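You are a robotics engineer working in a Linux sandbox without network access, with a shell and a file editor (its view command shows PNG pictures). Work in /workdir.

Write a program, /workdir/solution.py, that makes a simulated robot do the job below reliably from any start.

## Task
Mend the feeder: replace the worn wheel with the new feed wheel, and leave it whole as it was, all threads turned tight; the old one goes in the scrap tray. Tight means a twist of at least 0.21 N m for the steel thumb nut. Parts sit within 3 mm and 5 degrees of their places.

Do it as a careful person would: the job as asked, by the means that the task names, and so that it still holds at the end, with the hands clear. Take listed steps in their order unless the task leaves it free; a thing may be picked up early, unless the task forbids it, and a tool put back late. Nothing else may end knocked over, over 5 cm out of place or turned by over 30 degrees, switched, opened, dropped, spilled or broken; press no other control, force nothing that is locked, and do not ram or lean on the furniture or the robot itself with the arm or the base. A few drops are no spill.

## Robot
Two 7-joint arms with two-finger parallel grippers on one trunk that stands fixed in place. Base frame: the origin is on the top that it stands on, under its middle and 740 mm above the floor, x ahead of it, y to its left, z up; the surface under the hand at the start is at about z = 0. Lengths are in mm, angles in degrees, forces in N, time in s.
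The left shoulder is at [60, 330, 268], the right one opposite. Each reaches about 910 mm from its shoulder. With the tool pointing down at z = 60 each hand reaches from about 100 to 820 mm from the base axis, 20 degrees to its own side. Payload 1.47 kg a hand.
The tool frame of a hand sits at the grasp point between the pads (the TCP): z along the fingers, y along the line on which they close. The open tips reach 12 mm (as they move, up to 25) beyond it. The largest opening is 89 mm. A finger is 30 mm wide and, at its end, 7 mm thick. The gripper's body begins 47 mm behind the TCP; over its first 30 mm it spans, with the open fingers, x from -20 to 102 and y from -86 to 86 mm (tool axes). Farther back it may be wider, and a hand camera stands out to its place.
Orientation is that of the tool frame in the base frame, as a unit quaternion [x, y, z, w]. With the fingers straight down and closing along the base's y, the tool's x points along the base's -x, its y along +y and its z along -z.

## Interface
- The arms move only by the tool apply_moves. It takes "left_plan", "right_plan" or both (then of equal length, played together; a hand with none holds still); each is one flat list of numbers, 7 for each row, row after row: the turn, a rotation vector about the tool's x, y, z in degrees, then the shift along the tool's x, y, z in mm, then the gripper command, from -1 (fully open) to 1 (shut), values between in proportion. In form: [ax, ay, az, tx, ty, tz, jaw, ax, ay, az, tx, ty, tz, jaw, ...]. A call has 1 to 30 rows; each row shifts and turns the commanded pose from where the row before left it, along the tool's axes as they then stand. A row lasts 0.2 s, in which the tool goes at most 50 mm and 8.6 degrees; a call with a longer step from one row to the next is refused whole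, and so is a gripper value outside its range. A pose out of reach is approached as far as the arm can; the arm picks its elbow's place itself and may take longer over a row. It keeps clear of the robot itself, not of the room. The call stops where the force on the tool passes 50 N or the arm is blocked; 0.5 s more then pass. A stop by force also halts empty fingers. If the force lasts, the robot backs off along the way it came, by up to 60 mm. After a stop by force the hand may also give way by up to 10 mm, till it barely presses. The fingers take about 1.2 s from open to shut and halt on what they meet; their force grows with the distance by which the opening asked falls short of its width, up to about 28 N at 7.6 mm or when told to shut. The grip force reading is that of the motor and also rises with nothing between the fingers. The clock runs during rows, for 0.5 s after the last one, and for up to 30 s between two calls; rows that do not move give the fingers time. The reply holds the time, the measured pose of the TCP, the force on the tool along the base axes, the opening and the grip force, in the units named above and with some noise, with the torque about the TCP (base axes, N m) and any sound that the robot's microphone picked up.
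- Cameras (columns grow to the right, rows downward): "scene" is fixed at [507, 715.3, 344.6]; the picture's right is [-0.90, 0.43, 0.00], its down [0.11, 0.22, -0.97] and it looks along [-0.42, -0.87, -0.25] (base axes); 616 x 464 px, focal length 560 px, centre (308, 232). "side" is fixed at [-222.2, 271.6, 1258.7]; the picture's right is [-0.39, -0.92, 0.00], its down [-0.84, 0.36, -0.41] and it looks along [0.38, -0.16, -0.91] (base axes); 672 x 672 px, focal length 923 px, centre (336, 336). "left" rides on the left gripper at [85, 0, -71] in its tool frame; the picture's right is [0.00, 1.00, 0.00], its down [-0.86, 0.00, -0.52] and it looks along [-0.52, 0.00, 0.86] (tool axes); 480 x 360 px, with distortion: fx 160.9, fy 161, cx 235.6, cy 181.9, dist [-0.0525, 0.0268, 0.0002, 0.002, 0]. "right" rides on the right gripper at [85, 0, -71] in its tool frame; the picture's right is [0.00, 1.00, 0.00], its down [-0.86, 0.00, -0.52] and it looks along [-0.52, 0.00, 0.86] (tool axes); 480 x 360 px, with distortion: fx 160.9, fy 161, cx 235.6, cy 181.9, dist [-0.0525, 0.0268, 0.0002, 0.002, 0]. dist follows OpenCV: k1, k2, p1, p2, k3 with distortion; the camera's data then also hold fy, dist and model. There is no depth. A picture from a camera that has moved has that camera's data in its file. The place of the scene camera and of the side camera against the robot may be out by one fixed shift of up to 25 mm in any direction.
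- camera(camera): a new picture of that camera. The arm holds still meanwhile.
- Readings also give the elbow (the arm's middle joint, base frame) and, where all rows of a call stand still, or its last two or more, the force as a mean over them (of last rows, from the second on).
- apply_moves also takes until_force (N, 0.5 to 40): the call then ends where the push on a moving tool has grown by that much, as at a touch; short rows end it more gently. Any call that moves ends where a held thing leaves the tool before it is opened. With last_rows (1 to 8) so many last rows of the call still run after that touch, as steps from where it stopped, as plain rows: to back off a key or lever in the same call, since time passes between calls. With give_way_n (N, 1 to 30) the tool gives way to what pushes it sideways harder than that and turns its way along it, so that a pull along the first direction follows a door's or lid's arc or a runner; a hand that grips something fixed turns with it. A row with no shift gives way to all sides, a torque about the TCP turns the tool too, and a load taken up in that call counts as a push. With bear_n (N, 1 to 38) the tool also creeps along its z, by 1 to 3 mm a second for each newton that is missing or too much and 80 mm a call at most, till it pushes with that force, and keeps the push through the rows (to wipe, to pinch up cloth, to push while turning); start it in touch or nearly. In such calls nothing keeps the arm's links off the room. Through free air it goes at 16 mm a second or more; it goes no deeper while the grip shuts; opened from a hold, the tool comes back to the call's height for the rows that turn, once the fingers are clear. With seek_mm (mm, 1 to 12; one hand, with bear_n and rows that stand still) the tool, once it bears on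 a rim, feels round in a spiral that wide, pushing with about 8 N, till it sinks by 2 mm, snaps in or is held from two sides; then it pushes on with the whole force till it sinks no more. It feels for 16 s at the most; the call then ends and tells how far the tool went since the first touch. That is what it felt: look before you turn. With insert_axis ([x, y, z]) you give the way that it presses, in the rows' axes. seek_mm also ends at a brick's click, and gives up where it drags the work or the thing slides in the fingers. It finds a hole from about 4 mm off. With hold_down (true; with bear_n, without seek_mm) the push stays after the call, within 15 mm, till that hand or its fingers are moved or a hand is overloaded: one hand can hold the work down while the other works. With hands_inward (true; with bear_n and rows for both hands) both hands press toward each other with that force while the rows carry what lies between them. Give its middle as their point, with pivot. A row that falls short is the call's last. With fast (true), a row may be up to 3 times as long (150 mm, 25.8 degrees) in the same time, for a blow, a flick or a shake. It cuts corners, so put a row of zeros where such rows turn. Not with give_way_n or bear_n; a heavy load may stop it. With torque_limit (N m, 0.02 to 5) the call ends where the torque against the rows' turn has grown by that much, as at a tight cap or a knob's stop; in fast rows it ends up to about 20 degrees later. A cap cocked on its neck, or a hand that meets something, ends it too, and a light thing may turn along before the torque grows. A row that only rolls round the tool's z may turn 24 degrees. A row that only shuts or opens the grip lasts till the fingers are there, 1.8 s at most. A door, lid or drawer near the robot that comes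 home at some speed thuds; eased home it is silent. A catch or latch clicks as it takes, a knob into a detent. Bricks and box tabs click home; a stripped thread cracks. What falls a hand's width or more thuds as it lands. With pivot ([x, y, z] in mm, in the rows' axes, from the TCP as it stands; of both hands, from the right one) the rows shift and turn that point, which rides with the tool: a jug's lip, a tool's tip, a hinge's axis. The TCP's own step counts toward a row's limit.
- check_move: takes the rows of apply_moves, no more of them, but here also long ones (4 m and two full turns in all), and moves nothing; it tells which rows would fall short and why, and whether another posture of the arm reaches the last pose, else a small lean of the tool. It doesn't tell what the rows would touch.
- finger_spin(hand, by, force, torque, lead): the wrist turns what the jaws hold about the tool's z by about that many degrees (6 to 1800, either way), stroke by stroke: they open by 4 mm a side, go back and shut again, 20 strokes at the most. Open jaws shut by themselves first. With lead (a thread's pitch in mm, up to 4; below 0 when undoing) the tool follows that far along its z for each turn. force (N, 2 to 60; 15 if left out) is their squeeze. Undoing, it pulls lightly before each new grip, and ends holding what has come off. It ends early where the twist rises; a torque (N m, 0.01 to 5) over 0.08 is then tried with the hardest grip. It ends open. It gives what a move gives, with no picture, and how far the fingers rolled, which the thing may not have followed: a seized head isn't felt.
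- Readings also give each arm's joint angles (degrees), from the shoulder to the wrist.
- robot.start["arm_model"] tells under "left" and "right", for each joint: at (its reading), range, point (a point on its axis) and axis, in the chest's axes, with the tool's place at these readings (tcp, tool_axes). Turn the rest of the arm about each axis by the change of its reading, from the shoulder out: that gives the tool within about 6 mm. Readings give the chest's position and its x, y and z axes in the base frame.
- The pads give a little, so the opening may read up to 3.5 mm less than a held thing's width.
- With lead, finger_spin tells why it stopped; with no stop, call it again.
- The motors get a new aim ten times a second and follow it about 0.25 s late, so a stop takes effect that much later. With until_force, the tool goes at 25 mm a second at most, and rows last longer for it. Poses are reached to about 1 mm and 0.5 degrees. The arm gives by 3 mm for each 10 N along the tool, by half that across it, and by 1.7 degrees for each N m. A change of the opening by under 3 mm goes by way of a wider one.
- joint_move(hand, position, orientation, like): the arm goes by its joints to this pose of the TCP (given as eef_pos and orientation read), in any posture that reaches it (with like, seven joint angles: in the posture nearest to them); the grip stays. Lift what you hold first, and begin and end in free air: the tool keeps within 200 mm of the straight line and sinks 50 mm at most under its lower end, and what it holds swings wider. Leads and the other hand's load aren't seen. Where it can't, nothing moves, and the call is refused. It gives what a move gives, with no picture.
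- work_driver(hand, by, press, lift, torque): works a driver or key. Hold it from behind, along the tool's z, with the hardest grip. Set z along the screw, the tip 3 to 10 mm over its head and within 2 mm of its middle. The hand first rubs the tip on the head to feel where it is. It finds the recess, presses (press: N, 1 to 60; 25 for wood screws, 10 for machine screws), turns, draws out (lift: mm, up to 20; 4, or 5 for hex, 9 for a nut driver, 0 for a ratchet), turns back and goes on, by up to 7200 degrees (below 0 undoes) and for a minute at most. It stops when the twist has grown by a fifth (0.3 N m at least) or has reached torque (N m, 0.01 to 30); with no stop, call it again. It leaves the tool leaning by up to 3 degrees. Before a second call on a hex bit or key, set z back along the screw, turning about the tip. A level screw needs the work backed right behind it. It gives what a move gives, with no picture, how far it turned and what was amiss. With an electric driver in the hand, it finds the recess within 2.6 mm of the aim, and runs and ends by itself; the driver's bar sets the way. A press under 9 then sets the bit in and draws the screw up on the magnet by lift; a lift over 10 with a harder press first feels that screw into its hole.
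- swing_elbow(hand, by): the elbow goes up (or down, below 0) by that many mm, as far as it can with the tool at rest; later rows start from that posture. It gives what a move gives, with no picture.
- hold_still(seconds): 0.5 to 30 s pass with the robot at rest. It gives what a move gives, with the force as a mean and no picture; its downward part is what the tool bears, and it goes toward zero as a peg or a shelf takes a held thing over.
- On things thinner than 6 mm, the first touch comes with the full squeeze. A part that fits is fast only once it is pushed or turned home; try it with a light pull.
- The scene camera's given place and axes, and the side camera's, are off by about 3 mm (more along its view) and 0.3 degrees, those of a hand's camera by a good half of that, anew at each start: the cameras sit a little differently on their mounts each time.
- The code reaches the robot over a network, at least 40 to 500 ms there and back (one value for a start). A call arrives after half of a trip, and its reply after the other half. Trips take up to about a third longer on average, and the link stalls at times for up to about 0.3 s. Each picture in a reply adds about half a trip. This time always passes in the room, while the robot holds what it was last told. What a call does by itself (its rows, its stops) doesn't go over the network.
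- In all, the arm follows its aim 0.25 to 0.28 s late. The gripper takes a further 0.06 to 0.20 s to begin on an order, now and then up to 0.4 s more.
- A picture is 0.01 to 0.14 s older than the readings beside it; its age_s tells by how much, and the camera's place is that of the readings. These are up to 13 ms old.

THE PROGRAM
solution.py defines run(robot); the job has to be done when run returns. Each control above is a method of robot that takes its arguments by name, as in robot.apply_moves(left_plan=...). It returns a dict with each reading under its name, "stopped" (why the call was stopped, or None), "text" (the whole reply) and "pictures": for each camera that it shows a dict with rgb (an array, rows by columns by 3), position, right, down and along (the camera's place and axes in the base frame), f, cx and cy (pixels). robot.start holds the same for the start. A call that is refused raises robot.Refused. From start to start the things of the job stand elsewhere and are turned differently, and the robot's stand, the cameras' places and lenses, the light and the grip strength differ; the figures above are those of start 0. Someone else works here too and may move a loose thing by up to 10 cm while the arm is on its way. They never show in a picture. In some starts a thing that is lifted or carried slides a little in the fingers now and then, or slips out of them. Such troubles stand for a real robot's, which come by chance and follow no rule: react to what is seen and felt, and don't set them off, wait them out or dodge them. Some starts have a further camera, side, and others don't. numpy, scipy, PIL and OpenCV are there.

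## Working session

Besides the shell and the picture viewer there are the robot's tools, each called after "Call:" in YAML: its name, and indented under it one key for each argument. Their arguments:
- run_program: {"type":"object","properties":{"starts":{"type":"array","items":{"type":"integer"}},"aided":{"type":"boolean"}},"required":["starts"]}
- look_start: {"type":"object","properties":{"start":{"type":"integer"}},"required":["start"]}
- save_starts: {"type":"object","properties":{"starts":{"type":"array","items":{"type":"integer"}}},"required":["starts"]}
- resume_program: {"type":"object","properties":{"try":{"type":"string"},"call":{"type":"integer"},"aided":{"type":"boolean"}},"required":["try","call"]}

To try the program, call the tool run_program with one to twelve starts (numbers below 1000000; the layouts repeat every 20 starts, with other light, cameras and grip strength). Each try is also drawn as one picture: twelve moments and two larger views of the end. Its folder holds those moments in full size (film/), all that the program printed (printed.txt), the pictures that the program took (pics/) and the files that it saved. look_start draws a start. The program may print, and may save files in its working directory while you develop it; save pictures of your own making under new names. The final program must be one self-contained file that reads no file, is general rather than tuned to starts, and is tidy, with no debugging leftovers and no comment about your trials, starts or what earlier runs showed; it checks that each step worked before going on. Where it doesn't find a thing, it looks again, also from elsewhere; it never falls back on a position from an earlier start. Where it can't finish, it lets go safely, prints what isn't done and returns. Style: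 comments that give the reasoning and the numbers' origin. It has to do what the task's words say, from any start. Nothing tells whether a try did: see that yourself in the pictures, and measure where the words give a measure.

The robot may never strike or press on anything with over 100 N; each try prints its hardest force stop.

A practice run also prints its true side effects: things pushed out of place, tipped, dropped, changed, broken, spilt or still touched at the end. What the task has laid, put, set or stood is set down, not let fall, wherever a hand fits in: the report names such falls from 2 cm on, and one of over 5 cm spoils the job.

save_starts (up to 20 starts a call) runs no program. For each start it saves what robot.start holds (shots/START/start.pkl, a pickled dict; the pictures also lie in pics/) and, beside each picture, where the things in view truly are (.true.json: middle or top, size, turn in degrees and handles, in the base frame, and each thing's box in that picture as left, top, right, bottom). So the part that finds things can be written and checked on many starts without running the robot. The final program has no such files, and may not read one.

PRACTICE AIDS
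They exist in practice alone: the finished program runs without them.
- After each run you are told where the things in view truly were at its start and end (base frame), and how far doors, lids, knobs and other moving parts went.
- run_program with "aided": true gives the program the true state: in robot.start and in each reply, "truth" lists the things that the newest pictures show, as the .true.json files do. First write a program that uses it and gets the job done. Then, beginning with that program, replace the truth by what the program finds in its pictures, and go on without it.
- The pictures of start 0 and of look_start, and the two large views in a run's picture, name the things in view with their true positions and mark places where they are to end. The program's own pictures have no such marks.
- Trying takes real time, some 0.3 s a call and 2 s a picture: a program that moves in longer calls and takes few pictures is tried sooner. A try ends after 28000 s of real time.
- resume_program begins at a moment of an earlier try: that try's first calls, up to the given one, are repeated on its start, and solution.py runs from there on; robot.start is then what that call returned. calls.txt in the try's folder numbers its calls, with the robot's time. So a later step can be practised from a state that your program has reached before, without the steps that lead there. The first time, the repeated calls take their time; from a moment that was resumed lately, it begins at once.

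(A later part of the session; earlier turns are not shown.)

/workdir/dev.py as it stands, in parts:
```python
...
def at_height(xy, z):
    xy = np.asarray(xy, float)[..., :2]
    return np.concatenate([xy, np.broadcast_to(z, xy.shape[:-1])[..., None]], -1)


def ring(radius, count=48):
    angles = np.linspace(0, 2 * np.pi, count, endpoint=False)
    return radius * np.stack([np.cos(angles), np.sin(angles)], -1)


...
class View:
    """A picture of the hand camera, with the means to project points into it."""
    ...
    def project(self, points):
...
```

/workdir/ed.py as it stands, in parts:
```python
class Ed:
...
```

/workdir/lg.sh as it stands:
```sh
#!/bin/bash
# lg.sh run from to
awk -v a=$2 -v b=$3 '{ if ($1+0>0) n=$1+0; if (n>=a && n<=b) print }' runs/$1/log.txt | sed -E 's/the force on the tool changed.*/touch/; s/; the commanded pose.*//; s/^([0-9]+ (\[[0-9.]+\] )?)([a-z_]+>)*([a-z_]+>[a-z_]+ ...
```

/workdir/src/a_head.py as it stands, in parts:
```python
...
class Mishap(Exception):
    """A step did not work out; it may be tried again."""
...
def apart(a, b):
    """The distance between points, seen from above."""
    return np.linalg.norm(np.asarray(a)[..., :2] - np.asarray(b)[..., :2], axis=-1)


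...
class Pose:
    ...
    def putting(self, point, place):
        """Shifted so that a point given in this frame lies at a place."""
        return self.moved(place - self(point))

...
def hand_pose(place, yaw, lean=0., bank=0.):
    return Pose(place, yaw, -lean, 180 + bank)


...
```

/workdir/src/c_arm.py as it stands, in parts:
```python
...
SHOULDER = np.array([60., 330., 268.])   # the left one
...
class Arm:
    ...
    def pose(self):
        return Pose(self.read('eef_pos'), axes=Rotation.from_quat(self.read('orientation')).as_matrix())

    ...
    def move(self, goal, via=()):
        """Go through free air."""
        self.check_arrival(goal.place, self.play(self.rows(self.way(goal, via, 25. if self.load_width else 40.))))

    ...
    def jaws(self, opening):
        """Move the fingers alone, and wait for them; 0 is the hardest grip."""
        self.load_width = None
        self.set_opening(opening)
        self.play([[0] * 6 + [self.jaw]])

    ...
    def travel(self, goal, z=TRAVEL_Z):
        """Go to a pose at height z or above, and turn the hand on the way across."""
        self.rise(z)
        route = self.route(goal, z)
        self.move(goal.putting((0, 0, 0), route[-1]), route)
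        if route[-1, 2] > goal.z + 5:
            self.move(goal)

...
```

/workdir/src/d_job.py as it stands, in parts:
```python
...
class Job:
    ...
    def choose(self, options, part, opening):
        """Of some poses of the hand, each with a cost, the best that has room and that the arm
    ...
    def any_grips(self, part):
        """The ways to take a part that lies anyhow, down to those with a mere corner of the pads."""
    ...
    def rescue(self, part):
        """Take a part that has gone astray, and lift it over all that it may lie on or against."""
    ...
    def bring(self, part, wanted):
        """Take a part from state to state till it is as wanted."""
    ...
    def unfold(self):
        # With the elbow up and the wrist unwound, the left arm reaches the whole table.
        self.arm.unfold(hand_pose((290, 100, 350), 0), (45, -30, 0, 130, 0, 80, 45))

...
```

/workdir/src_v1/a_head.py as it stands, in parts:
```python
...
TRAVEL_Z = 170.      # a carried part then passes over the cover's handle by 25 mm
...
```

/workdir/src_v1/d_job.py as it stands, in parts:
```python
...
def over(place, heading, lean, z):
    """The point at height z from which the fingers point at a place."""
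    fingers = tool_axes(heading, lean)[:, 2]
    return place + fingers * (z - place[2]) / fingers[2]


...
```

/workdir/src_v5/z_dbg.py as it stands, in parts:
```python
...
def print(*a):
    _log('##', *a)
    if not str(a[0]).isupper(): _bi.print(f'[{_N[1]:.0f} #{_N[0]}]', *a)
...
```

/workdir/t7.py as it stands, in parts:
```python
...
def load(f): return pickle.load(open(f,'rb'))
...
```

```bash
cd /workdir; cp good_v5.py solution.py; for s in 8 11 0 13; do echo == $s; grep -E "^## (DROP|LOCATE|Trouble)" runs/045_start$s/log.txt | head -24; done; ./lg.sh 045_start8 86 140 230
```

```text
== 8
## DROP first thumb nut -77 85
## Trouble: the part slipped in the fingers.
## LOCATE first thumb nut [ 83.93 258.92  11.  ] 0 0 0.63
## Trouble: the part slipped in the fingers.
## LOCATE second thumb nut [311.2  152.79 106.47] 3 91 0.59
## DROP second thumb nut -65 86
## Trouble: the part slipped in the fingers.
## LOCATE second thumb nut [111.07 221.36   5.  ] 180 115 0.68
## Trouble: the part slipped in the fingers.
## LOCATE second thumb nut [134.11 170.45   5.  ] 180 21 0.71
## LOCATE second thumb nut [450.58 375.28  12.8 ] 90 -42 0.57
## LOCATE second thumb nut [450.79 385.17  11.  ] 0 0 0.68
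## Trouble: the part slipped in the fingers.
## LOCATE cover [341.78  81.08  85.  ] 0 0 0.82
## DROP collar 82 83
## Trouble: the part slipped in the fingers.
## LOCATE collar [ 59.92 409.41   8.5 ] 0 0 0.84
== 11
## DROP second thumb nut -61 86
## Trouble: the part slipped in the fingers.
## LOCATE second thumb nut [ 97.12 271.84   9.36] 140 140 0.59
## Trouble: the fingers have no room at the second thumb nut.
## LOCATE second thumb nut [ 97.6  272.21   9.58] 144 131 0.59
## Trouble: the fingers have no room at the second thumb nut.
## LOCATE second thumb nut [ 97.57 272.27   9.54] 145 131 0.61
## Trouble: the fingers have no room at the second thumb nut.
## LOCATE second thumb nut [ 97.37 272.04   9.81] 145 129 0.59
## Trouble: the fingers have no room at the second thumb nut.
## LOCATE second thumb nut [ 97.58 272.17   9.77] 142 132 0.59
## Trouble: the fingers have no room at the second thumb nut.
## LOCATE second thumb nut [ 97.29 272.15   9.74] 145 134 0.6
## Trouble: the fingers have no room at the second thumb nut.
## LOCATE second thumb nut [ 97.43 272.23   9.83] 144 126 0.59
## Trouble: the fingers have no room at the second thumb nut.
## LOCATE second thumb nut [ 97.18 272.16   9.49] 144 133 0.6
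## Trouble: the fingers have no room at the second thumb nut.
## LOCATE second thumb nut [ 97.47 272.1    9.57] 144 129 0.61
## Trouble: the fingers have no room at the second thumb nut.
== 0
## DROP collar 76 85
## Trouble: the part slipped in the fingers.
## LOCATE collar [ 78.53 398.05   8.5 ] 0 0 0.78
== 13
## DROP second thumb nut -83 85
## Trouble: the part slipped in the fingers.
## LOCATE second thumb nut [320.03 619.1   11.  ] 0 0 0.54
## DROP collar 83 82
## Trouble: the part slipped in the fingers.
## LOCATE collar [ 71.08 420.11   9.8 ] 90 175 0.76
## LOCATE collar [185.27 618.62   8.5 ] 0 0 0.92
87 [138.4] take_off>_park2>travel>rise>move [311.0, 7.9, 170.1] h68.1 tl [-0.1 -0.2] F [-0.4, 0.1, -0.9] w 27.6 J 23,-9,28,135,5,52,116  
88 [141.2] take_off>_park2>travel>move [96.0, 165.5, 171.5] h95.3 tl [-4.5 48.5] F [0.3, 0.0, -1.0] w 27.6 J 14,-3,68,138,-1,101,175  
89 [143.1] take_off>_park2>move [82.5, 232.4, 44.1] h95.3 tl [-4.4 48.3] F [-0.4, -0.3, -0.2] w 27.6 J -24,-28,113,154,19,77,157  
## DROP first thumb nut -77 85
90 [144.3] take_off>_park2>jaws [82.5, 231.4, 45.0] h95.3 tl [-4.4 48.3] F [-0.6, 0.7, 0.3] w 41.6 J -24,-28,113,154,19,78,157  
## Trouble: the part slipped in the fingers.
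91 [145.7] recover>jaws [82.5, 231.5, 44.9] h95.3 tl [-4.4 48.3] F [-0.1, 0.1, 0.5] w 0.1 J -24,-28,113,154,19,78,157  
92 [152.1] recover>feel [96.7, 163.0, 169.6] h95.4 tl [-4.4 48.2] F [0.2, 0.2, 0.2] w 0.1 J -8,-28,87,137,10,103,155  
93 [153.1] recover>unfold>unfold [97.1, 163.6, 170.4] h81.7 tl [-4.8 48.4] F [0.0, -0.5, 0.2] w 0.1 J -6,-17,86,138,5,102,139  
94 [154.6] recover>unfold>unfold [95.9, 164.4, 350.7] h81.5 tl [-4.6 48.2] F [0.1, 0.5, -0.4] w 0.1 J 11,-30,59,119,-1,131,124  
95 [155.6] recover>unfold>unfold [110.4, 106.1, 348.8] h81.6 tl [-4.6 48.3] F [-1.1, -0.6, -0.8] w 0.1 J -6,-12,82,107,-2,132,139  
96 [158.2] recover>unfold>unfold [290.5, 100.1, 350.6] h0.0 tl [0. 0.] F [-0.2, 0.1, -0.1] w 0.1 J 43,-30,1,124,1,85,44  
98 [165.1] views_round>travel>move [45.5, 178.9, 350.6] h173.0 tl [ 0.1 -0. ] F [-0.1, -0.7, 0.9] w 88.3 J 109,-64,-5,141,-5,104,-82  
99 [166.5] views_round>travel>move [11.3, 183.9, 350.9] h141.9 tl [ 0.1 -0. ] F [-0.3, -0.6, 0.3] w 88.3 J 122,-64,-5,140,-5,103,-99  
100 [168.5] views_round>travel>move [14.7, 183.9, 168.0] h142.3 tl [0.  0.1] F [-0.1, 0.1, -0.6] w 88.3 J 104,-77,3,175,3,82,-114  
101 locate>views_round>look PIC 6 [(' cover', 343, 80, 98, -90, 0), (' wheel', 183, 1, 9, -23, 0), ('collar', 320, 80, 75, -90, 0), ('mb nut', 312, 152, 97, -90, 0), ('mb nut', 84, 258, 8, 179, 0), (' wheel', 320, 80, 57, -90, 0),
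103 [171.8] views_round>travel>move [75.2, 169.9, 170.0] h235.7 tl [-0.3  0.1] F [-0.1, 1.4, 0.4] w 88.3 J 69,-75,14,173,14,82,-54  
104 locate>views_round>look PIC 7 [(' cover', 343, 80, 98, -90, 0), (' wheel', 183, 1, 9, -23, 0), ('collar', 320, 80, 75, -90, 0), ('mb nut', 312, 152, 97, -90, 0), ('mb nut', 84, 258, 8, 179, 0), (' wheel', 320, 80, 57, -90, 0),
106 [175.4] views_round>travel>move [150.1, 167.1, 170.6] h-21.0 tl [ 0.1 -0.4] F [0.3, 0.4, 0.3] w 88.3 J 30,-71,27,170,26,80,14  
107 locate>views_round>look PIC 8 [(' cover', 343, 80, 98, -90, 0), (' wheel', 183, 1, 9, -23, 0), ('mb nut', 312, 152, 97, -90, 0), ('mb nut', 84, 258, 8, 179, 0), (' wheel', 320, 80, 57, -90, 0), ('p tray', 178, -112, 14, 179, 0
109 [178.5] views_round>travel>move [193.9, 202.8, 171.3] h66.2 tl [0.2 0.1] F [0.1, -0.9, 0.7] w 88.3 J 1,-78,36,168,35,87,74  
110 locate>views_round>look PIC 9 [(' cover', 343, 80, 98, -90, 0), (' wheel', 183, 1, 9, -23, 0), ('mb nut', 312, 152, 97, -90, 0), ('mb nut', 84, 258, 8, 179, 0), (' wheel', 320, 80, 57, -90, 0), ('p tray', 178, -112, 14, 179, 0
## SEARCH 0.67 1 [((0.63), 0, 0), ((0.51), 50, -1), ((0.49), 90, -1), ((0.49), 180, 0)]
## LOCATE first thumb nut [ 83.93 258.92  11.  ] 0 0 0.63
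111 [188.2] grip_nut>travel>move [311.3, 153.3, 171.2] h-35.4 tl [0.1 0.3] F [-0.8, 0.1, 0.4] w 41.4 J 7,-32,27,153,16,57,-14  
112 [189.0] reach_round>settle>move [310.7, 151.8, 139.1] h-35.3 tl [-0.4 -0.2] F [1.0, 0.6, -0.3] w 41.4 J 7,-28,28,156,17,50,-14  
113 [189.8] reach_round>settle>move [310.9, 152.2, 137.7] h-35.3 tl [ 0.1 -0.3] F [0.0, 0.6, 0.1] w 41.4 J 7,-28,28,156,17,50,-14  
114 [191.7] grip_nut>reach_round>feel [311.5, 151.7, 117.2] h-35.3 tl [ 0.1 -0.3] F [0.2, -0.3, -0.5] w 41.4 J 7,-25,30,158,17,45,-13  
115 [192.7] stroke>grip_nut>jaws [311.5, 151.7, 117.2] h-35.3 tl [ 0.1 -0.3] F [-0.1, 1.1, 0.7] w 35.8 J 7,-25,30,158,17,45,-13  
116 [194.5] unscrew>stroke>grip_nut [311.2, 151.8, 117.4] h204.5 tl [0.4 0.1] F [-0.9, -0.3, 0.6] w 35.8 J 28,-22,8,158,4,43,-123  
117 [195.7] grip_nut>close_on>jaws [311.1, 151.7, 117.7] h204.5 tl [0.3 0.3] F [-0.8, 2.5, 0.9] w 26.0 J 28,-22,8,158,4,43,-123  
118 [198.4] take_off>unscrew>stroke [311.9, 152.6, 118.4] h85.2 tl [0. 0.] F [-0.1, 3.4, 3.0] w 26.0 J -17,-35,54,156,36,52,93  
119 [199.6] stroke>grip_nut>jaws [312.0, 151.4, 117.9] h84.7 tl [0. 0.] F [-0.9, 0.1, -0.2] w 35.7 J -16,-34,54,156,35,52,93  
120 [202.4] unscrew>stroke>grip_nut [312.1, 151.5, 118.7] h204.7 tl [ 0.  -0.1] F [-0.4, -0.2, 1.1] w 35.7 J 28,-22,8,158,4,44,-123  
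121 [203.2] grip_nut>settle>move [310.9, 151.6, 118.7] h205.0 tl [ 0.  -0.1] F [-0.9, 0.4, -0.2] w 35.7 J 28,-22,8,158,4,44,-123  
122 [204.0] grip_nut>settle>move [311.0, 153.3, 118.3] h204.7 tl [0.1 0.2] F [-0.6, 0.0, 0.2] w 35.7 J 28,-22,8,158,4,44,-123  
123 [204.7] grip_nut>settle>move [312.1, 152.0, 118.2] h204.7 tl [0.1 0.2] F [-0.4, -0.1, 0.7] w 35.7 J 28,-22,8,158,4,44,-123  
124 [205.9] grip_nut>close_on>jaws [312.0, 152.1, 118.3] h204.7 tl [0.1 0.2] F [-1.7, -0.3, -0.1] w 27.7 J 28,-22,8,158,4,44,-123  
125 [208.8] take_off>unscrew>stroke [311.9, 152.2, 118.4] h84.7 tl [-0.2 -0.3] F [-2.0, -1.3, -0.2] w 27.3 J -16,-34,53,156,35,52,93  
126 [209.9] stroke>grip_nut>jaws [312.3, 152.0, 118.7] h84.7 tl [-0.2 -0.3] F [-0.7, -0.7, 0.3] w 36.0 J -16,-34,53,156,35,52,93  
127 [212.5] unscrew>stroke>grip_nut [312.4, 151.9, 118.7] h204.5 tl [ 0.4 -0.2] F [-0.3, -0.6, 0.4] w 36.0 J 29,-22,7,158,4,43,-123  
128 [213.3] grip_nut>settle>move [311.6, 152.0, 118.5] h204.6 tl [-0.2 -0. ] F [0.5, -0.1, 0.4] w 36.0 J 29,-22,7,158,4,44,-123  
129 [214.7] grip_nut>close_on>jaws [311.7, 152.0, 118.6] h204.6 tl [-0.2 -0. ] F [0.2, 0.9, -0.4] w 28.0 J 29,-22,7,158,4,44,-123  
130 [217.4] take_off>unscrew>stroke [312.0, 152.8, 119.1] h85.1 tl [0. 0.] F [2.8, 0.4, -0.5] w 28.0 J -16,-34,52,156,34,52,94  
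131 [218.6] stroke>grip_nut>jaws [310.9, 152.6, 119.2] h85.0 tl [-0.5 -0.1] F [-1.2, 0.3, 0.0] w 35.5 J -16,-34,52,156,34,52,94  
132 [221.4] unscrew>stroke>grip_nut [311.7, 152.5, 120.6] h204.4 tl [-0.3  0.3] F [0.7, -0.7, 0.2] w 35.5 J 29,-22,7,158,4,45,-123  
133 [222.2] grip_nut>settle>move [310.8, 152.6, 119.1] h204.6 tl [ 0.2 -0.3] F [0.3, -0.2, 0.7] w 35.5 J 29,-22,7,158,4,44,-123  
134 [222.9] grip_nut>settle>move [311.9, 152.5, 120.3] h204.6 tl [-0.3  0.3] F [-1.1, -0.1, 0.4] w 35.5 J 29,-22,7,158,4,45,-123  
135 [224.1] grip_nut>close_on>jaws [311.9, 152.0, 120.0] h204.6 tl [-0.3  0.2] F [0.7, -1.0, 0.3] w 26.2 J 29,-22,7,158,4,44,-123  
136 [227.0] take_off>unscrew>stroke [312.0, 152.3, 120.7] h84.7 tl [-0.1 -0.1] F [0.7, 0.1, 0.1] w 26.2 J -15,-34,52,156,34,52,94  
137 [228.5] stroke>grip_nut>jaws [312.0, 152.3, 120.7] h84.7 tl [-0.2  0. ] F [0.2, -0.1, 0.3] w 36.0 J -15,-34,52,156,34,52,94  
138 [231.1] unscrew>stroke>grip_nut [312.0, 151.7, 120.8] h204.2 tl [-0.3  0.3] F [-0.2, 0.9, -1.2] w 36.0 J 29,-22,6,158,3,45,-123  
139 [231.8] grip_nut>settle>move [310.9, 151.8, 120.2] h204.5 tl [ 0.2 -0.2] F [-0.4, 0.2, -0.1] w 36.0 J 29,-23,6,158,4,44,-123  
140 [232.6] grip_nut>settle>move [311.4, 153.2, 120.1] h204.5 tl [ 0.2 -0.2] F [-0.4, 0.8, 0.1] w 36.0 J 29,-23,6,158,4,44,-123  
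```

```bash
cd /workdir; ./lg.sh 045_start11 180 210 260
```

```text
180 take_off>_park2>choose>reaches CHK : row 21 (row 21: the arm would meet the robot's body; short by 11.0 mm and 0.0 degr
182 [288.0] take_off>_park2>travel>rise>move [311.7, 148.5, 170.7] h84.8 tl [ 0.2 -0.1] F [0.7, -0.7, 0.0] w 27.5 J 6,-32,28,153,17,57,106  
183 [290.7] take_off>_park2>travel>move [139.7, 182.6, 170.0] h110.6 tl [-16.9  45.6] F [0.7, 0.1, -1.3] w 27.5 J -18,-12,83,138,2,101,168  
184 [293.0] take_off>_park2>move [107.2, 238.4, 50.8] h110.8 tl [-17.4  45.2] F [1.3, 0.9, -0.3] w 27.5 J -35,-31,109,153,21,80,154  {"row 6 (row 6: the arm would meet the robot's body; short by 7.0 mm and 0.0 degrees)"}
## DROP second thumb nut -61 86
185 [294.4] take_off>_park2>jaws [107.2, 238.3, 50.7] h110.7 tl [-17.3  45.3] F [-0.3, -0.3, 0.8] w 41.4 J -35,-31,109,153,21,80,154  
## Trouble: the part slipped in the fingers.
186 [296.1] recover>jaws [107.2, 238.3, 50.7] h110.7 tl [-17.3  45.3] F [-0.8, 0.0, -0.8] w 0.0 J -35,-31,109,153,21,80,154  
187 [302.6] recover>feel [135.7, 178.9, 172.5] h110.7 tl [-17.3  45.2] F [0.4, 0.1, 0.4] w 0.0 J -21,-26,85,138,9,103,157  
188 [303.9] recover>unfold>unfold [136.1, 178.8, 172.8] h95.6 tl [-17.3  45.3] F [-0.3, 0.7, 0.2] w 0.0 J -19,-15,84,138,5,102,139  
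189 [305.7] recover>unfold>unfold [137.2, 177.0, 350.2] h95.5 tl [-17.3  45.2] F [0.1, 0.4, -0.2] w 0.0 J -3,-28,58,118,-1,131,123  
190 [307.1] recover>unfold>unfold [164.5, 123.7, 349.4] h95.8 tl [-17.5  45.3] F [0.2, 0.1, 0.3] w 0.0 J -20,-8,82,106,-2,132,141  
191 [310.1] recover>unfold>unfold [290.1, 99.9, 349.9] h0.1 tl [-0.3  0.1] F [0.7, -0.2, 0.6] w 0.0 J 43,-29,2,124,1,85,44  
193 [317.3] views_round>travel>move [67.3, 172.9, 347.8] h163.1 tl [ 0.4 -0.2] F [0.0, 0.4, -0.4] w 88.9 J 110,-65,-9,141,-9,103,-93  
194 [319.8] views_round>travel>move [69.2, 172.8, 167.6] h162.8 tl [-0.1  0.1] F [-0.2, -0.7, 1.5] w 88.9 J 132,-89,-36,171,-36,96,-71  
195 locate>views_round>look PIC 7 [(' cover', 343, 80, 97, -90, 1), (' wheel', 116, -38, 9, 42, 0), ('collar', 320, 80, 75, -90, 0), ('mb nut', 97, 273, 8, -117, 0), ('mb nut', 200, 19, 8, 138, 0), (' wheel', 320, 80, 57, -90, 0), ('p tray', 325, -136, 14, 166
197 [324.0] views_round>travel>move [112.4, 151.5, 172.6] h246.4 tl [-0.1  0.2] F [0.1, -0.5, -0.4] w 88.9 J 108,-72,-30,169,-29,82,-12  
198 locate>views_round>look PIC 8 [(' cover', 343, 80, 97, -90, 1), (' wheel', 116, -38, 9, 42, 0), ('collar', 320, 80, 75, -90, 0), ('mb nut', 97, 273, 8, -117, 0), ('mb nut', 200, 19, 8, 138, 0), (' wheel', 320, 80, 57, -90, 0), ('p tray', 325, -136, 14, 166
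200 [328.6] views_round>travel>move [183.4, 191.5, 174.1] h-7.9 tl [ 0.1 -0.4] F [-0.5, 0.2, 0.3] w 88.9 J 70,-68,-20,170,-18,77,58  
201 locate>views_round>look PIC 9 [(' cover', 343, 80, 97, -90, 1), (' wheel', 116, -38, 9, 42, 0), ('mb nut', 97, 273, 8, -117, 0), ('mb nut', 200, 19, 8, 138, 0), (' wheel', 320, 80, 57, -90, 0), ('p tray', 325, -136, 14, 166, 0)]
203 [332.7] views_round>travel>move [218.5, 235.5, 173.2] h79.1 tl [-0.1  0.1] F [0.8, 0.5, -0.2] w 88.9 J 39,-65,-8,171,-7,74,117  
204 locate>views_round>look PIC 10 [(' cover', 343, 80, 97, -90, 1), (' wheel', 116, -38, 9, 42, 0), ('mb nut', 97, 273, 8, -117, 0), ('mb nut', 200, 19, 8, 138, 0), (' wheel', 320, 80, 57, -90, 0), ('p tray', 325, -136, 14, 166, 0)]
## SEARCH 0.67 140 [((0.51), 0, 0), ((0.5), 50, -1), ((0.52), 90, -1), ((0.22), 180, 0)]
## LOCATE second thumb nut [ 97.12 271.84   9.36] 140 140 0.59
205 [341.2] take_off>unfold>unfold [217.8, 237.4, 348.8] h78.9 tl [0.1 0.1] F [0.7, -0.3, -0.4] w 88.9 J 42,-58,-5,139,-5,99,117  
206 [342.4] take_off>unfold>unfold [257.3, 211.3, 349.9] h79.0 tl [-0.2  0.3] F [-0.1, -0.3, -0.8] w 88.9 J 42,-48,-6,135,-4,93,116  
207 [345.0] take_off>unfold>unfold [289.6, 99.6, 349.5] h-0.2 tl [0.1 0.3] F [-0.1, 0.1, 0.4] w 88.9 J 43,-29,2,124,0,85,44  
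## Trouble: the fingers have no room at the second thumb nut.
208 [347.7] recover>unfold>unfold [289.5, 99.9, 350.4] h0.0 tl [0.1 0.2] F [0.7, 0.5, 0.2] w 88.9 J 43,-29,1,124,0,85,44  
209 [348.8] recover>unfold>unfold [285.7, 103.8, 350.1] h0.0 tl [0.1 0.2] F [-0.5, 0.4, -0.1] w 88.9 J 43,-30,2,125,0,86,44  
210 [349.8] recover>unfold>unfold [289.9, 99.8, 350.4] h0.0 tl [0.1 0.2] F [-0.2, -0.7, -0.6] w 88.9 J 43,-29,2,124,0,85,44  
```

```bash
cd /workdir; python3 - <<'E'
import pickle,numpy as np,cv2
from PIL import Image
import importlib.util
spec=importlib.util.spec_from_file_location('dev','dev.py'); d=importlib.util.module_from_spec(spec); import sys; sys.modules['dev']=d; spec.loader.exec_module(d)
ims=[]
for n in 7,8,9,10:
    r=pickle.load(open(f'runs/045_start11/p{n:03d}.pkl','rb')); p=r['pictures']['left']; v=d.View(p,r['mount'])
    print([ (t['name'],t.get('centre'),t.get('tilt')) for t in r['truth'] if 'nut' in t['name']])
    c=v.project(np.array([97,273,8.])).round().astype(int); im=cv2.resize(np.pad(p['rgb'],((60,60),(60,60),(0,0)))[c[1]:c[1]+120,c[0]:c[0]+120],None,fx=5,fy=5,interpolation=cv2.INTER_CUBIC)
    for rr,z in ((65,0),(65,16),(52,16)):
        q=(v.project(d.at_height(d.ring(rr,200)+(60,330),z))-(c-60)+.5)*5
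        for x,y in q[::2]: cv2.circle(im,(int(x),int(y)),1,(255,0,0),-1)
    ims.append(im)
Image.fromarray(np.vstack([np.hstack(ims[:2]),np.hstack(ims[2:])])).save('v/a.png')
E
```

```text
[('steel thumb nut', [97.0, 273.0, 8.0], 0), ('steel thumb nut', [200.0, 19.0, 8.0], 0)]
[('steel thumb nut', [97.0, 273.0, 8.0], 0), ('steel thumb nut', [200.0, 19.0, 8.0], 0)]
[('steel thumb nut', [97.0, 273.0, 8.0], 0), ('steel thumb nut', [200.0, 19.0, 8.0], 0)]
[('steel thumb nut', [97.0, 273.0, 8.0], 0), ('steel thumb nut', [200.0, 19.0, 8.0], 0)]
```

View /workdir/v/a.png

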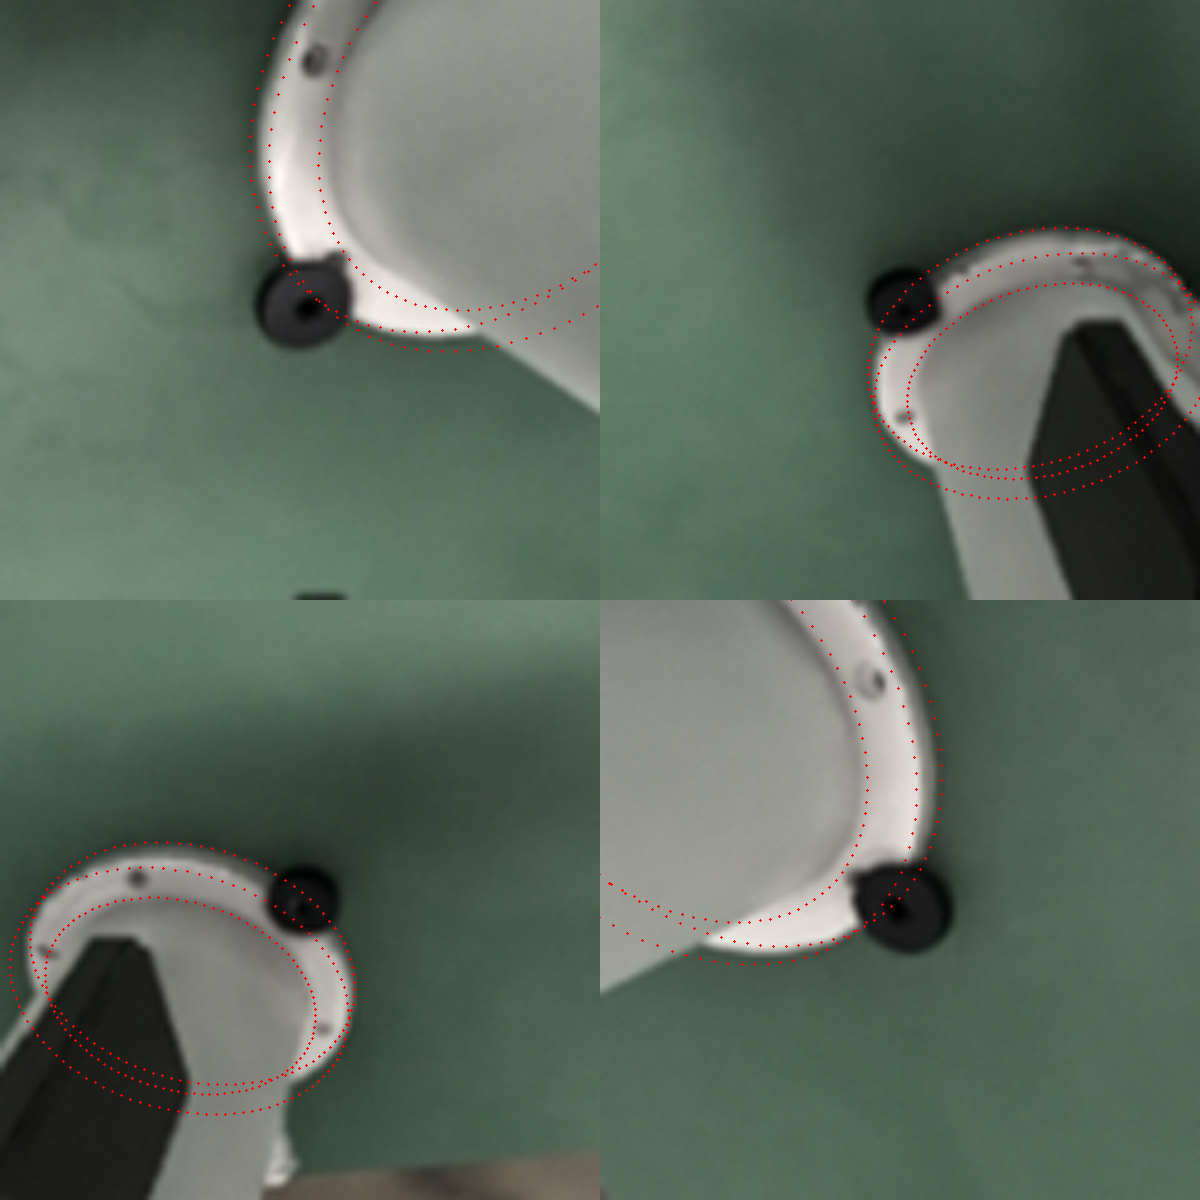

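```bash
cd /workdir; python3 - <<'E'
import pickle,numpy as np,cv2
from PIL import Image
import dev as d
ims=[]
for n in 7,8,9,10:
    r=pickle.load(open(f'runs/045_start11/p{n:03d}.pkl','rb')); p=r['pictures']['left']; v=d.View(p,r['mount'])
    c=v.project(np.array([80,300,8.])).round().astype(int); im=cv2.resize(np.pad(p['rgb'],((60,60),(60,60),(0,0)))[c[1]:c[1]+120,c[0]:c[0]+120],None,fx=5,fy=5,interpolation=cv2.INTER_CUBIC)
    for rr,z,col in ((63,0,(255,0,0)),(63,8,(0,0,255)),(48,8,(255,0,255)),(46,60,(0,255,255))):
        q=(v.project(d.at_height(d.ring(rr,120)+(60,330),z))-(c-60)+.5)*5
        for x,y in q[::2]: cv2.circle(im,(int(x),int(y)),1,col,-1)
    ims.append(im)
Image.fromarray(np.vstack([np.hstack(ims[:2]),np.hstack(ims[2:])])).save('v/a.png')
E
```

```text
(no output)
```

View /workdir/v/a.png

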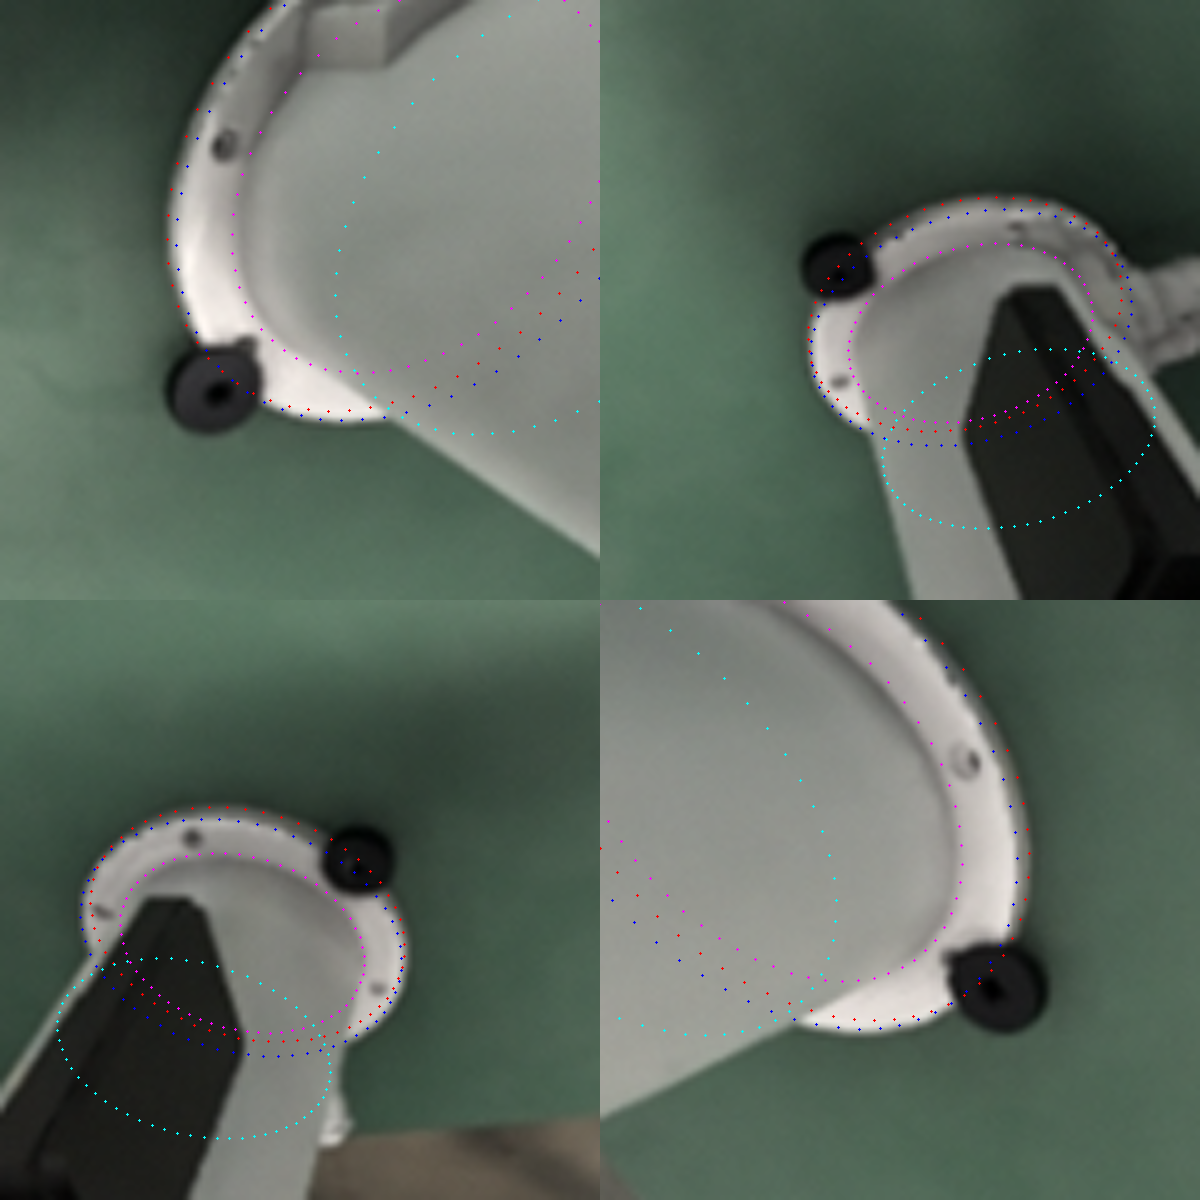

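```bash
cd /workdir; cat > e51.py <<'E'
from ed import Ed
with Ed('a_head.py') as e:
    e("((65, 16), (52, 115))", "((63, 8), (49, 115))")
with Ed('d_job.py') as e:
    e("""        if grip is None:
            return self.rescue(part)
""", """        if grip is None:
            part.state = 'astray'   # it has to be moved to where there is room
            return
""")
    e("part.state, options = 'astray', list(self.any_grips(part))", "options = list(self.any_grips(part))")
E
python3 e51.py; grep -n "rescue" src/d_job.py; cat > v/p.py <<'E'


# ---- drop parts at the column
import random as _r
_rng = _r.Random()
_park = Job.park
_left = {}
def _park2(job, part):
    arm = job.arm
    if part.state == 'held' and not part.is_cover and _left.setdefault(part.name, 2 if part.is_nut else 1) > 0:
        _left[part.name] -= 1
        job.unfold()
        for _ in range(30):
            b = _rng.uniform(-85, 90); d = 68 + part.radius + _rng.uniform(0, 12)
            u = np.array([np.cos(np.radians(b)), np.sin(np.radians(b))])
            hand = hand_pose((0, 0, 0), b + _rng.choice((172, -172)), _rng.choice((45, 58))).putting(part.hold(part.middle), [*(SHOULDER[:2] + d * u), 22 + part.radius])
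            if job.choose([(0, hand)], part, part.opening): break
        else:
            print('NODROP')
            return _park(job, part)
        arm.travel(over(hand, TRAVEL_Z)); arm.move(hand)
        print('DROP', part.name, round(b), round(d))
        arm.jaws(part.opening)
        raise Mishap('dropped on purpose')
    return _park(job, part)
Job.park = _park2
_steps = Job.steps
Job.steps = lambda job: [s for s in _steps(job)][:6]
Job.take_off = lambda job, part: job.bring(part, lambda: part.state == 'loose' and apart(part.pose.place, SHOULDER) > 150)
E
./mk.sh v/p.py
```

```text
58:        self.rescues = []   # the grips that were tried on parts gone astray
292:                        for old in self.rescues)
387:    def rescue(self, part):
393:                self.rescues.append(grip)
446:                     'astray': self.rescue, 'held': self.park, 'askew': self.park, 'lost': self.locate}
1697 solution.py
```

Call:
run_program:
  starts: [8,11,0,14,4,16]
  aided: true

```text
start 8: the program ran to its end; ended at 2611 s after 1222 calls; force stops 0; side effects: none; picture: runs/046_start8/film.png
truly, at the start (base frame, mm): feeder cover middle [343.0, 80.0, 98.0], turned -90.0 degrees; feed wheel middle [183.0, 1.0, 9.0], turned -23.0 degrees; pinch roller middle [373.0, 80.0, 57.0], turned -90.0 degrees; steel thumb nut middle [312.0, 152.0, 97.0], turned -90.0 degrees; steel thumb nut middle [312.0, 8.0, 97.0], turned -90.0 degrees; worn wheel middle [320.0, 80.0, 57.0], turned -90.0 degrees; scrap tray top [178.0, -112.0, 4.0], turned 179.0 degrees; leaflet middle [595.0, 55.0, 133.0], turned -83.0 degrees; scrap tray middle [178.0, -112.0, 14.0], turned 179.0 degrees
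truly, at the end (base frame, mm): feeder cover middle [343.0, 80.0, 97.0], turned -90.0 degrees; feed wheel middle [183.0, 1.0, 9.0], turned -23.0 degrees; pinch roller middle [373.0, 80.0, 57.0], turned -90.0 degrees; steel thumb nut middle [75.0, 276.0, 13.0], turned 126.0 degrees; steel thumb nut middle [318.0, -85.0, 8.0], turned 9.0 degrees; worn wheel middle [320.0, 80.0, 57.0], turned -90.0 degrees; scrap tray top [178.0, -112.0, 4.0], turned 179.0 degrees; leaflet middle [595.0, 55.0, 133.0], turned -83.0 degrees; scrap tray middle [178.0, -112.0, 14.0], turned 179.0 degrees
[138 #86] Trouble: dropped on purpose.
[196 #121] Trouble: the left arm did not get to [ 86. 248.  33.]: it fell short.
[241 #155] Trouble: dropped on purpose.
[320 #193] Trouble: the part slipped in the fingers.
[495 #300] Trouble: dropped on purpose.
[743 #406] Trouble: the fingers have no room at the second thumb nut.
[971 #508] Trouble: the fingers have no room at the second thumb nut.
[1205 #610] Trouble: the fingers have no room at the second thumb nut.
[1440 #712] Trouble: the fingers have no room at the second thumb nut.
[1678 #815] Trouble: the fingers have no room at the second thumb nut.
[1914 #916] Trouble: the fingers have no room at the second thumb nut.
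[2154 #1020] Trouble: the fingers have no room at the second thumb nut.
[2373 #1119] Trouble: the fingers have no room at the second thumb nut.
[2607 #1219] Trouble: the fingers have no room at the second thumb nut.
[2611 #1222] Not done: take off the second thumb nut; take off the cover; take off the collar.

start 11: the program ran to its end; ended at 749 s after 743 calls; force stops 0; side effects: none; picture: runs/046_start11/film.png
truly, at the start (base frame, mm): feeder cover middle [343.0, 80.0, 98.0], turned -90.0 degrees; feed wheel middle [116.0, -38.0, 9.0], turned 42.0 degrees; pinch roller middle [373.0, 80.0, 57.0], turned -90.0 degrees; steel thumb nut middle [312.0, 152.0, 97.0], turned -90.0 degrees; steel thumb nut middle [312.0, 8.0, 97.0], turned -90.0 degrees; worn wheel middle [320.0, 80.0, 57.0], turned -90.0 degrees; scrap tray top [325.0, -136.0, 4.0], turned 166.0 degrees; leaflet middle [596.0, -81.0, 133.0], turned -97.0 degrees; scrap tray middle [325.0, -136.0, 14.0], turned 166.0 degrees
truly, at the end (base frame, mm): feeder cover middle [343.0, 80.0, 98.0], turned -90.0 degrees; feed wheel middle [116.0, -38.0, 9.0], turned 42.0 degrees; pinch roller middle [373.0, 80.0, 57.0], turned -90.0 degrees; steel thumb nut middle [312.0, 152.0, 97.0], turned -90.0 degrees; steel thumb nut middle [64.0, 406.0, 8.0], turned 106.0 degrees; worn wheel middle [320.0, 80.0, 57.0], turned -90.0 degrees; scrap tray top [325.0, -136.0, 4.0], turned 166.0 degrees; scrap tray middle [325.0, -136.0, 14.0], turned 166.0 degrees; leaflet middle [596.0, -81.0, 133.0], turned -97.0 degrees
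[171 #86] Trouble: dropped on purpose.
[246 #126] Trouble: the left arm did not get to [ 63. 418.  28.]: it fell short.
[262 #236] Trouble: the fingers have no room at the first thumb nut.
[368 #277] Trouble: the left arm did not get to [ 66. 418.  28.]: it fell short.
[387 #390] Trouble: the fingers have no room at the first thumb nut.
[493 #432] Trouble: the left arm did not get to [ 64. 419.  28.]: it fell short.
[510 #544] Trouble: the fingers have no room at the first thumb nut.
[611 #586] Trouble: the left arm did not get to [ 63. 419.  28.]: it fell short.
[628 #697] Trouble: the fingers have no room at the first thumb nut.
[734 #739] Trouble: the left arm did not get to [ 67. 419.  28.]: it fell short.
[749 #743] Not done: take off the first thumb nut; take off the second thumb nut; take off the cover; take off the collar.

start 0: the program ran to its end; ended at 1702 s after 718 calls; force stops 0; side effects: none; picture: runs/046_start0/film.png
truly, at the start (base frame, mm): feeder cover middle [193.0, 130.0, 98.0], turned -90.0 degrees; feed wheel middle [303.0, 8.0, 9.0], turned -126.0 degrees; pinch roller middle [223.0, 130.0, 57.0], turned -90.0 degrees; brass collar middle [223.0, 130.0, 75.0], turned -90.0 degrees; steel thumb nut middle [162.0, 202.0, 97.0], turned -90.0 degrees; steel thumb nut middle [162.0, 58.0, 97.0], turned -90.0 degrees; worn wheel middle [170.0, 130.0, 57.0], turned -90.0 degrees; scrap tray top [258.0, -168.0, 4.0], turned -69.0 degrees; leaflet middle [493.0, 121.0, 133.0], turned -86.0 degrees; scrap tray middle [258.0, -168.0, 14.0], turned -69.0 degrees
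truly, at the end (base frame, mm): feeder cover middle [193.0, 130.0, 98.0], turned -90.0 degrees; feed wheel middle [303.0, 8.0, 9.0], turned -126.0 degrees; pinch roller middle [223.0, 130.0, 57.0], turned -90.0 degrees; brass collar middle [223.0, 130.0, 75.0], turned -90.0 degrees; steel thumb nut middle [162.0, 202.0, 97.0], turned -90.0 degrees; steel thumb nut middle [57.0, 358.0, 8.0], turned 85.0 degrees; worn wheel middle [170.0, 130.0, 57.0], turned -90.0 degrees; scrap tray top [258.0, -168.0, 4.0], turned -69.0 degrees; leaflet middle [493.0, 121.0, 133.0], turned -86.0 degrees; scrap tray middle [258.0, -168.0, 14.0], turned -69.0 degrees
[151 #86] Trouble: dropped on purpose.
[373 #177] Trouble: the first thumb nut is nowhere to be seen.
[393 #185] Trouble: the left arm did not get to [290. 100. 320.]: it fell short.
[398 #193] Trouble: the left arm did not get to [290. 100. 320.]: it fell short.
[619 #284] Trouble: the first thumb nut is nowhere to be seen.
[851 #375] Trouble: the first thumb nut is nowhere to be seen.
[1047 #457] Trouble: the first thumb nut is nowhere to be seen.
[1250 #541] Trouble: the first thumb nut is nowhere to be seen.
[1482 #633] Trouble: the first thumb nut is nowhere to be seen.
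[1682 #715] Trouble: the first thumb nut is nowhere to be seen.
[1702 #718] Not done: take off the first thumb nut; take off the second thumb nut; take off the cover; take off the collar.

start 14: the program ran to its end; ended at 675 s after 654 calls; force stops 0; side effects: none; picture: runs/046_start14/film.png
truly, at the start (base frame, mm): feeder cover middle [293.0, 230.0, 98.0], turned -90.0 degrees; feed wheel middle [395.0, 3.0, 9.0], turned -62.0 degrees; steel thumb nut middle [262.0, 302.0, 97.0], turned -90.0 degrees; steel thumb nut middle [262.0, 158.0, 97.0], turned -90.0 degrees; worn wheel middle [270.0, 230.0, 57.0], turned -90.0 degrees; scrap tray top [250.0, -53.0, 4.0], turned -97.0 degrees; leaflet middle [531.0, 273.0, 133.0], turned -88.0 degrees; scrap tray middle [250.0, -53.0, 14.0], turned -97.0 degrees
truly, at the end (base frame, mm): feeder cover middle [293.0, 230.0, 98.0], turned -90.0 degrees; feed wheel middle [395.0, 3.0, 9.0], turned -62.0 degrees; pinch roller middle [323.0, 230.0, 57.0], turned -90.0 degrees; brass collar middle [270.0, 230.0, 75.0], turned -90.0 degrees; steel thumb nut middle [262.0, 302.0, 97.0], turned -90.0 degrees; steel thumb nut middle [88.0, 397.0, 8.0], turned -164.0 degrees; worn wheel middle [270.0, 230.0, 57.0], turned -90.0 degrees; scrap tray top [250.0, -53.0, 4.0], turned -97.0 degrees; scrap tray middle [250.0, -53.0, 14.0], turned -97.0 degrees; leaflet middle [531.0, 273.0, 133.0], turned -88.0 degrees
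[175 #95] Trouble: dropped on purpose.
[260 #141] Trouble: dropped on purpose.
[325 #176] Trouble: the left arm did not get to [ 93. 411.  28.]: it fell short.
[341 #270] Trouble: the fingers have no room at the first thumb nut.
[427 #303] Trouble: the left arm did not get to [ 92. 411.  28.]: it fell short.
[443 #397] Trouble: the fingers have no room at the first thumb nut.
[528 #431] Trouble: the left arm did not get to [ 92. 411.  28.]: it fell short.
[544 #525] Trouble: the fingers have no room at the first thumb nut.
[628 #556] Trouble: the left arm did not get to [ 92. 411.  28.]: it fell short.
[644 #651] Trouble: the fingers have no room at the first thumb nut.
[675 #654] Not done: take off the first thumb nut; take off the second thumb nut; take off the cover; take off the collar.

start 4: the program ran to its end; ended at 594 s after 1066 calls; force stops 0; side effects: none; picture: runs/046_start4/film.png
truly, at the start (base frame, mm): feeder cover middle [293.0, 130.0, 98.0], turned -90.0 degrees; feed wheel middle [134.0, 77.0, 9.0], turned 125.0 degrees; pinch roller middle [323.0, 130.0, 57.0], turned -90.0 degrees; brass collar middle [270.0, 130.0, 75.0], turned -90.0 degrees; steel thumb nut middle [262.0, 202.0, 97.0], turned -90.0 degrees; steel thumb nut middle [262.0, 58.0, 97.0], turned -90.0 degrees; worn wheel middle [270.0, 130.0, 57.0], turned -90.0 degrees; scrap tray top [271.0, -101.0, 4.0], turned -82.0 degrees; leaflet middle [525.0, 117.0, 133.0], turned -107.0 degrees; scrap tray middle [271.0, -101.0, 14.0], turned -82.0 degrees
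truly, at the end (base frame, mm): feeder cover middle [293.0, 130.0, 98.0], turned -90.0 degrees; feed wheel middle [134.0, 77.0, 9.0], turned 125.0 degrees; pinch roller middle [323.0, 130.0, 57.0], turned -90.0 degrees; brass collar middle [270.0, 130.0, 75.0], turned -90.0 degrees; brass collar middle [323.0, 130.0, 75.0], turned -90.0 degrees; steel thumb nut middle [262.0, 202.0, 97.0], turned -90.0 degrees; steel thumb nut middle [120.0, 383.0, 8.0], turned 91.0 degrees; worn wheel middle [270.0, 130.0, 57.0], turned -90.0 degrees; scrap tray top [271.0, -101.0, 4.0], turned -82.0 degrees; leaflet middle [525.0, 117.0, 133.0], turned -107.0 degrees; scrap tray middle [271.0, -101.0, 14.0], turned -82.0 degrees
[150 #82] Trouble: dropped on purpose.
[201 #116] Trouble: the left arm did not get to [126. 391.  33.]: it fell short.
[218 #314] Trouble: the fingers have no room at the first thumb nut.
[295 #346] Trouble: the left arm did not get to [126. 390.  33.]: it fell short.
[313 #547] Trouble: the fingers have no room at the first thumb nut.
[391 #579] Trouble: the left arm did not get to [125. 390.  33.]: it fell short.
[407 #784] Trouble: the fingers have no room at the first thumb nut.
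[488 #817] Trouble: the left arm did not get to [125. 392.  33.]: it fell short.
[506 #1031] Trouble: the fingers have no room at the first thumb nut.
[583 #1062] Trouble: the left arm did not get to [125. 390.  33.]: it fell short.
[594 #1066] Not done: take off the first thumb nut; take off the second thumb nut; take off the cover; take off the collar.

start 16: the program ran to its end; ended at 253 s after 164 calls; force stops 0; side effects: none; picture: runs/046_start16/film.png
truly, at the start (base frame, mm): feeder cover middle [343.0, 180.0, 98.0], turned -90.0 degrees; feed wheel middle [190.0, 53.0, 9.0], turned 98.0 degrees; pinch roller middle [373.0, 180.0, 57.0], turned -90.0 degrees; steel thumb nut middle [312.0, 252.0, 97.0], turned -90.0 degrees; steel thumb nut middle [312.0, 108.0, 97.0], turned -90.0 degrees; worn wheel middle [320.0, 180.0, 57.0], turned -90.0 degrees; scrap tray top [296.0, -136.0, 4.0], turned -95.0 degrees; leaflet middle [583.0, 133.0, 133.0], turned -91.0 degrees; scrap tray middle [296.0, -136.0, 14.0], turned -95.0 degrees
truly, at the end (base frame, mm): feeder cover middle [343.0, 180.0, 98.0], turned -90.0 degrees; feed wheel middle [190.0, 53.0, 9.0], turned 98.0 degrees; pinch roller middle [373.0, 180.0, 57.0], turned -90.0 degrees; steel thumb nut middle [312.0, 252.0, 97.0], turned -90.0 degrees; steel thumb nut middle [88.0, 399.0, 13.0], turned 79.0 degrees; worn wheel middle [320.0, 180.0, 57.0], turned -90.0 degrees; scrap tray top [296.0, -136.0, 4.0], turned -95.0 degrees
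[156 #92] Trouble: dropped on purpose.
[221 #130] Trouble: the left arm did not get to [114. 479. 148.]: it fell short.
[224 #133] Trouble: the left arm did not get to [118. 490. 170.]: it fell short.
[226 #136] Trouble: the left arm did not get to [118. 490. 170.]: it fell short.
[229 #139] Trouble: the left arm did not get to [118. 490. 170.]: it fell short.
[232 #142] Trouble: the left arm did not get to [118. 490. 170.]: it fell short.
[234 #145] Trouble: the left arm did not get to [118. 490. 170.]: it fell short.
[237 #148] Trouble: the left arm did not get to [118. 490. 170.]: it fell short.
[240 #151] Trouble: the left arm did not get to [118. 491. 170.]: it fell short.
[242 #154] Trouble: the left arm did not get to [118. 491. 170.]: it fell short.
[245 #157] Trouble: the left arm did not get to [118. 491. 170.]: it fell short.
[246 #158] Trouble: the left arm did not get to [112. 473. 137.]: it fell short.
[248 #161] Trouble: the left arm did not get to [118. 491. 170.]: it fell short.
[253 #164] Not done: take off the first thumb nut; take off the second thumb nut; take off the cover; take off the collar.
```

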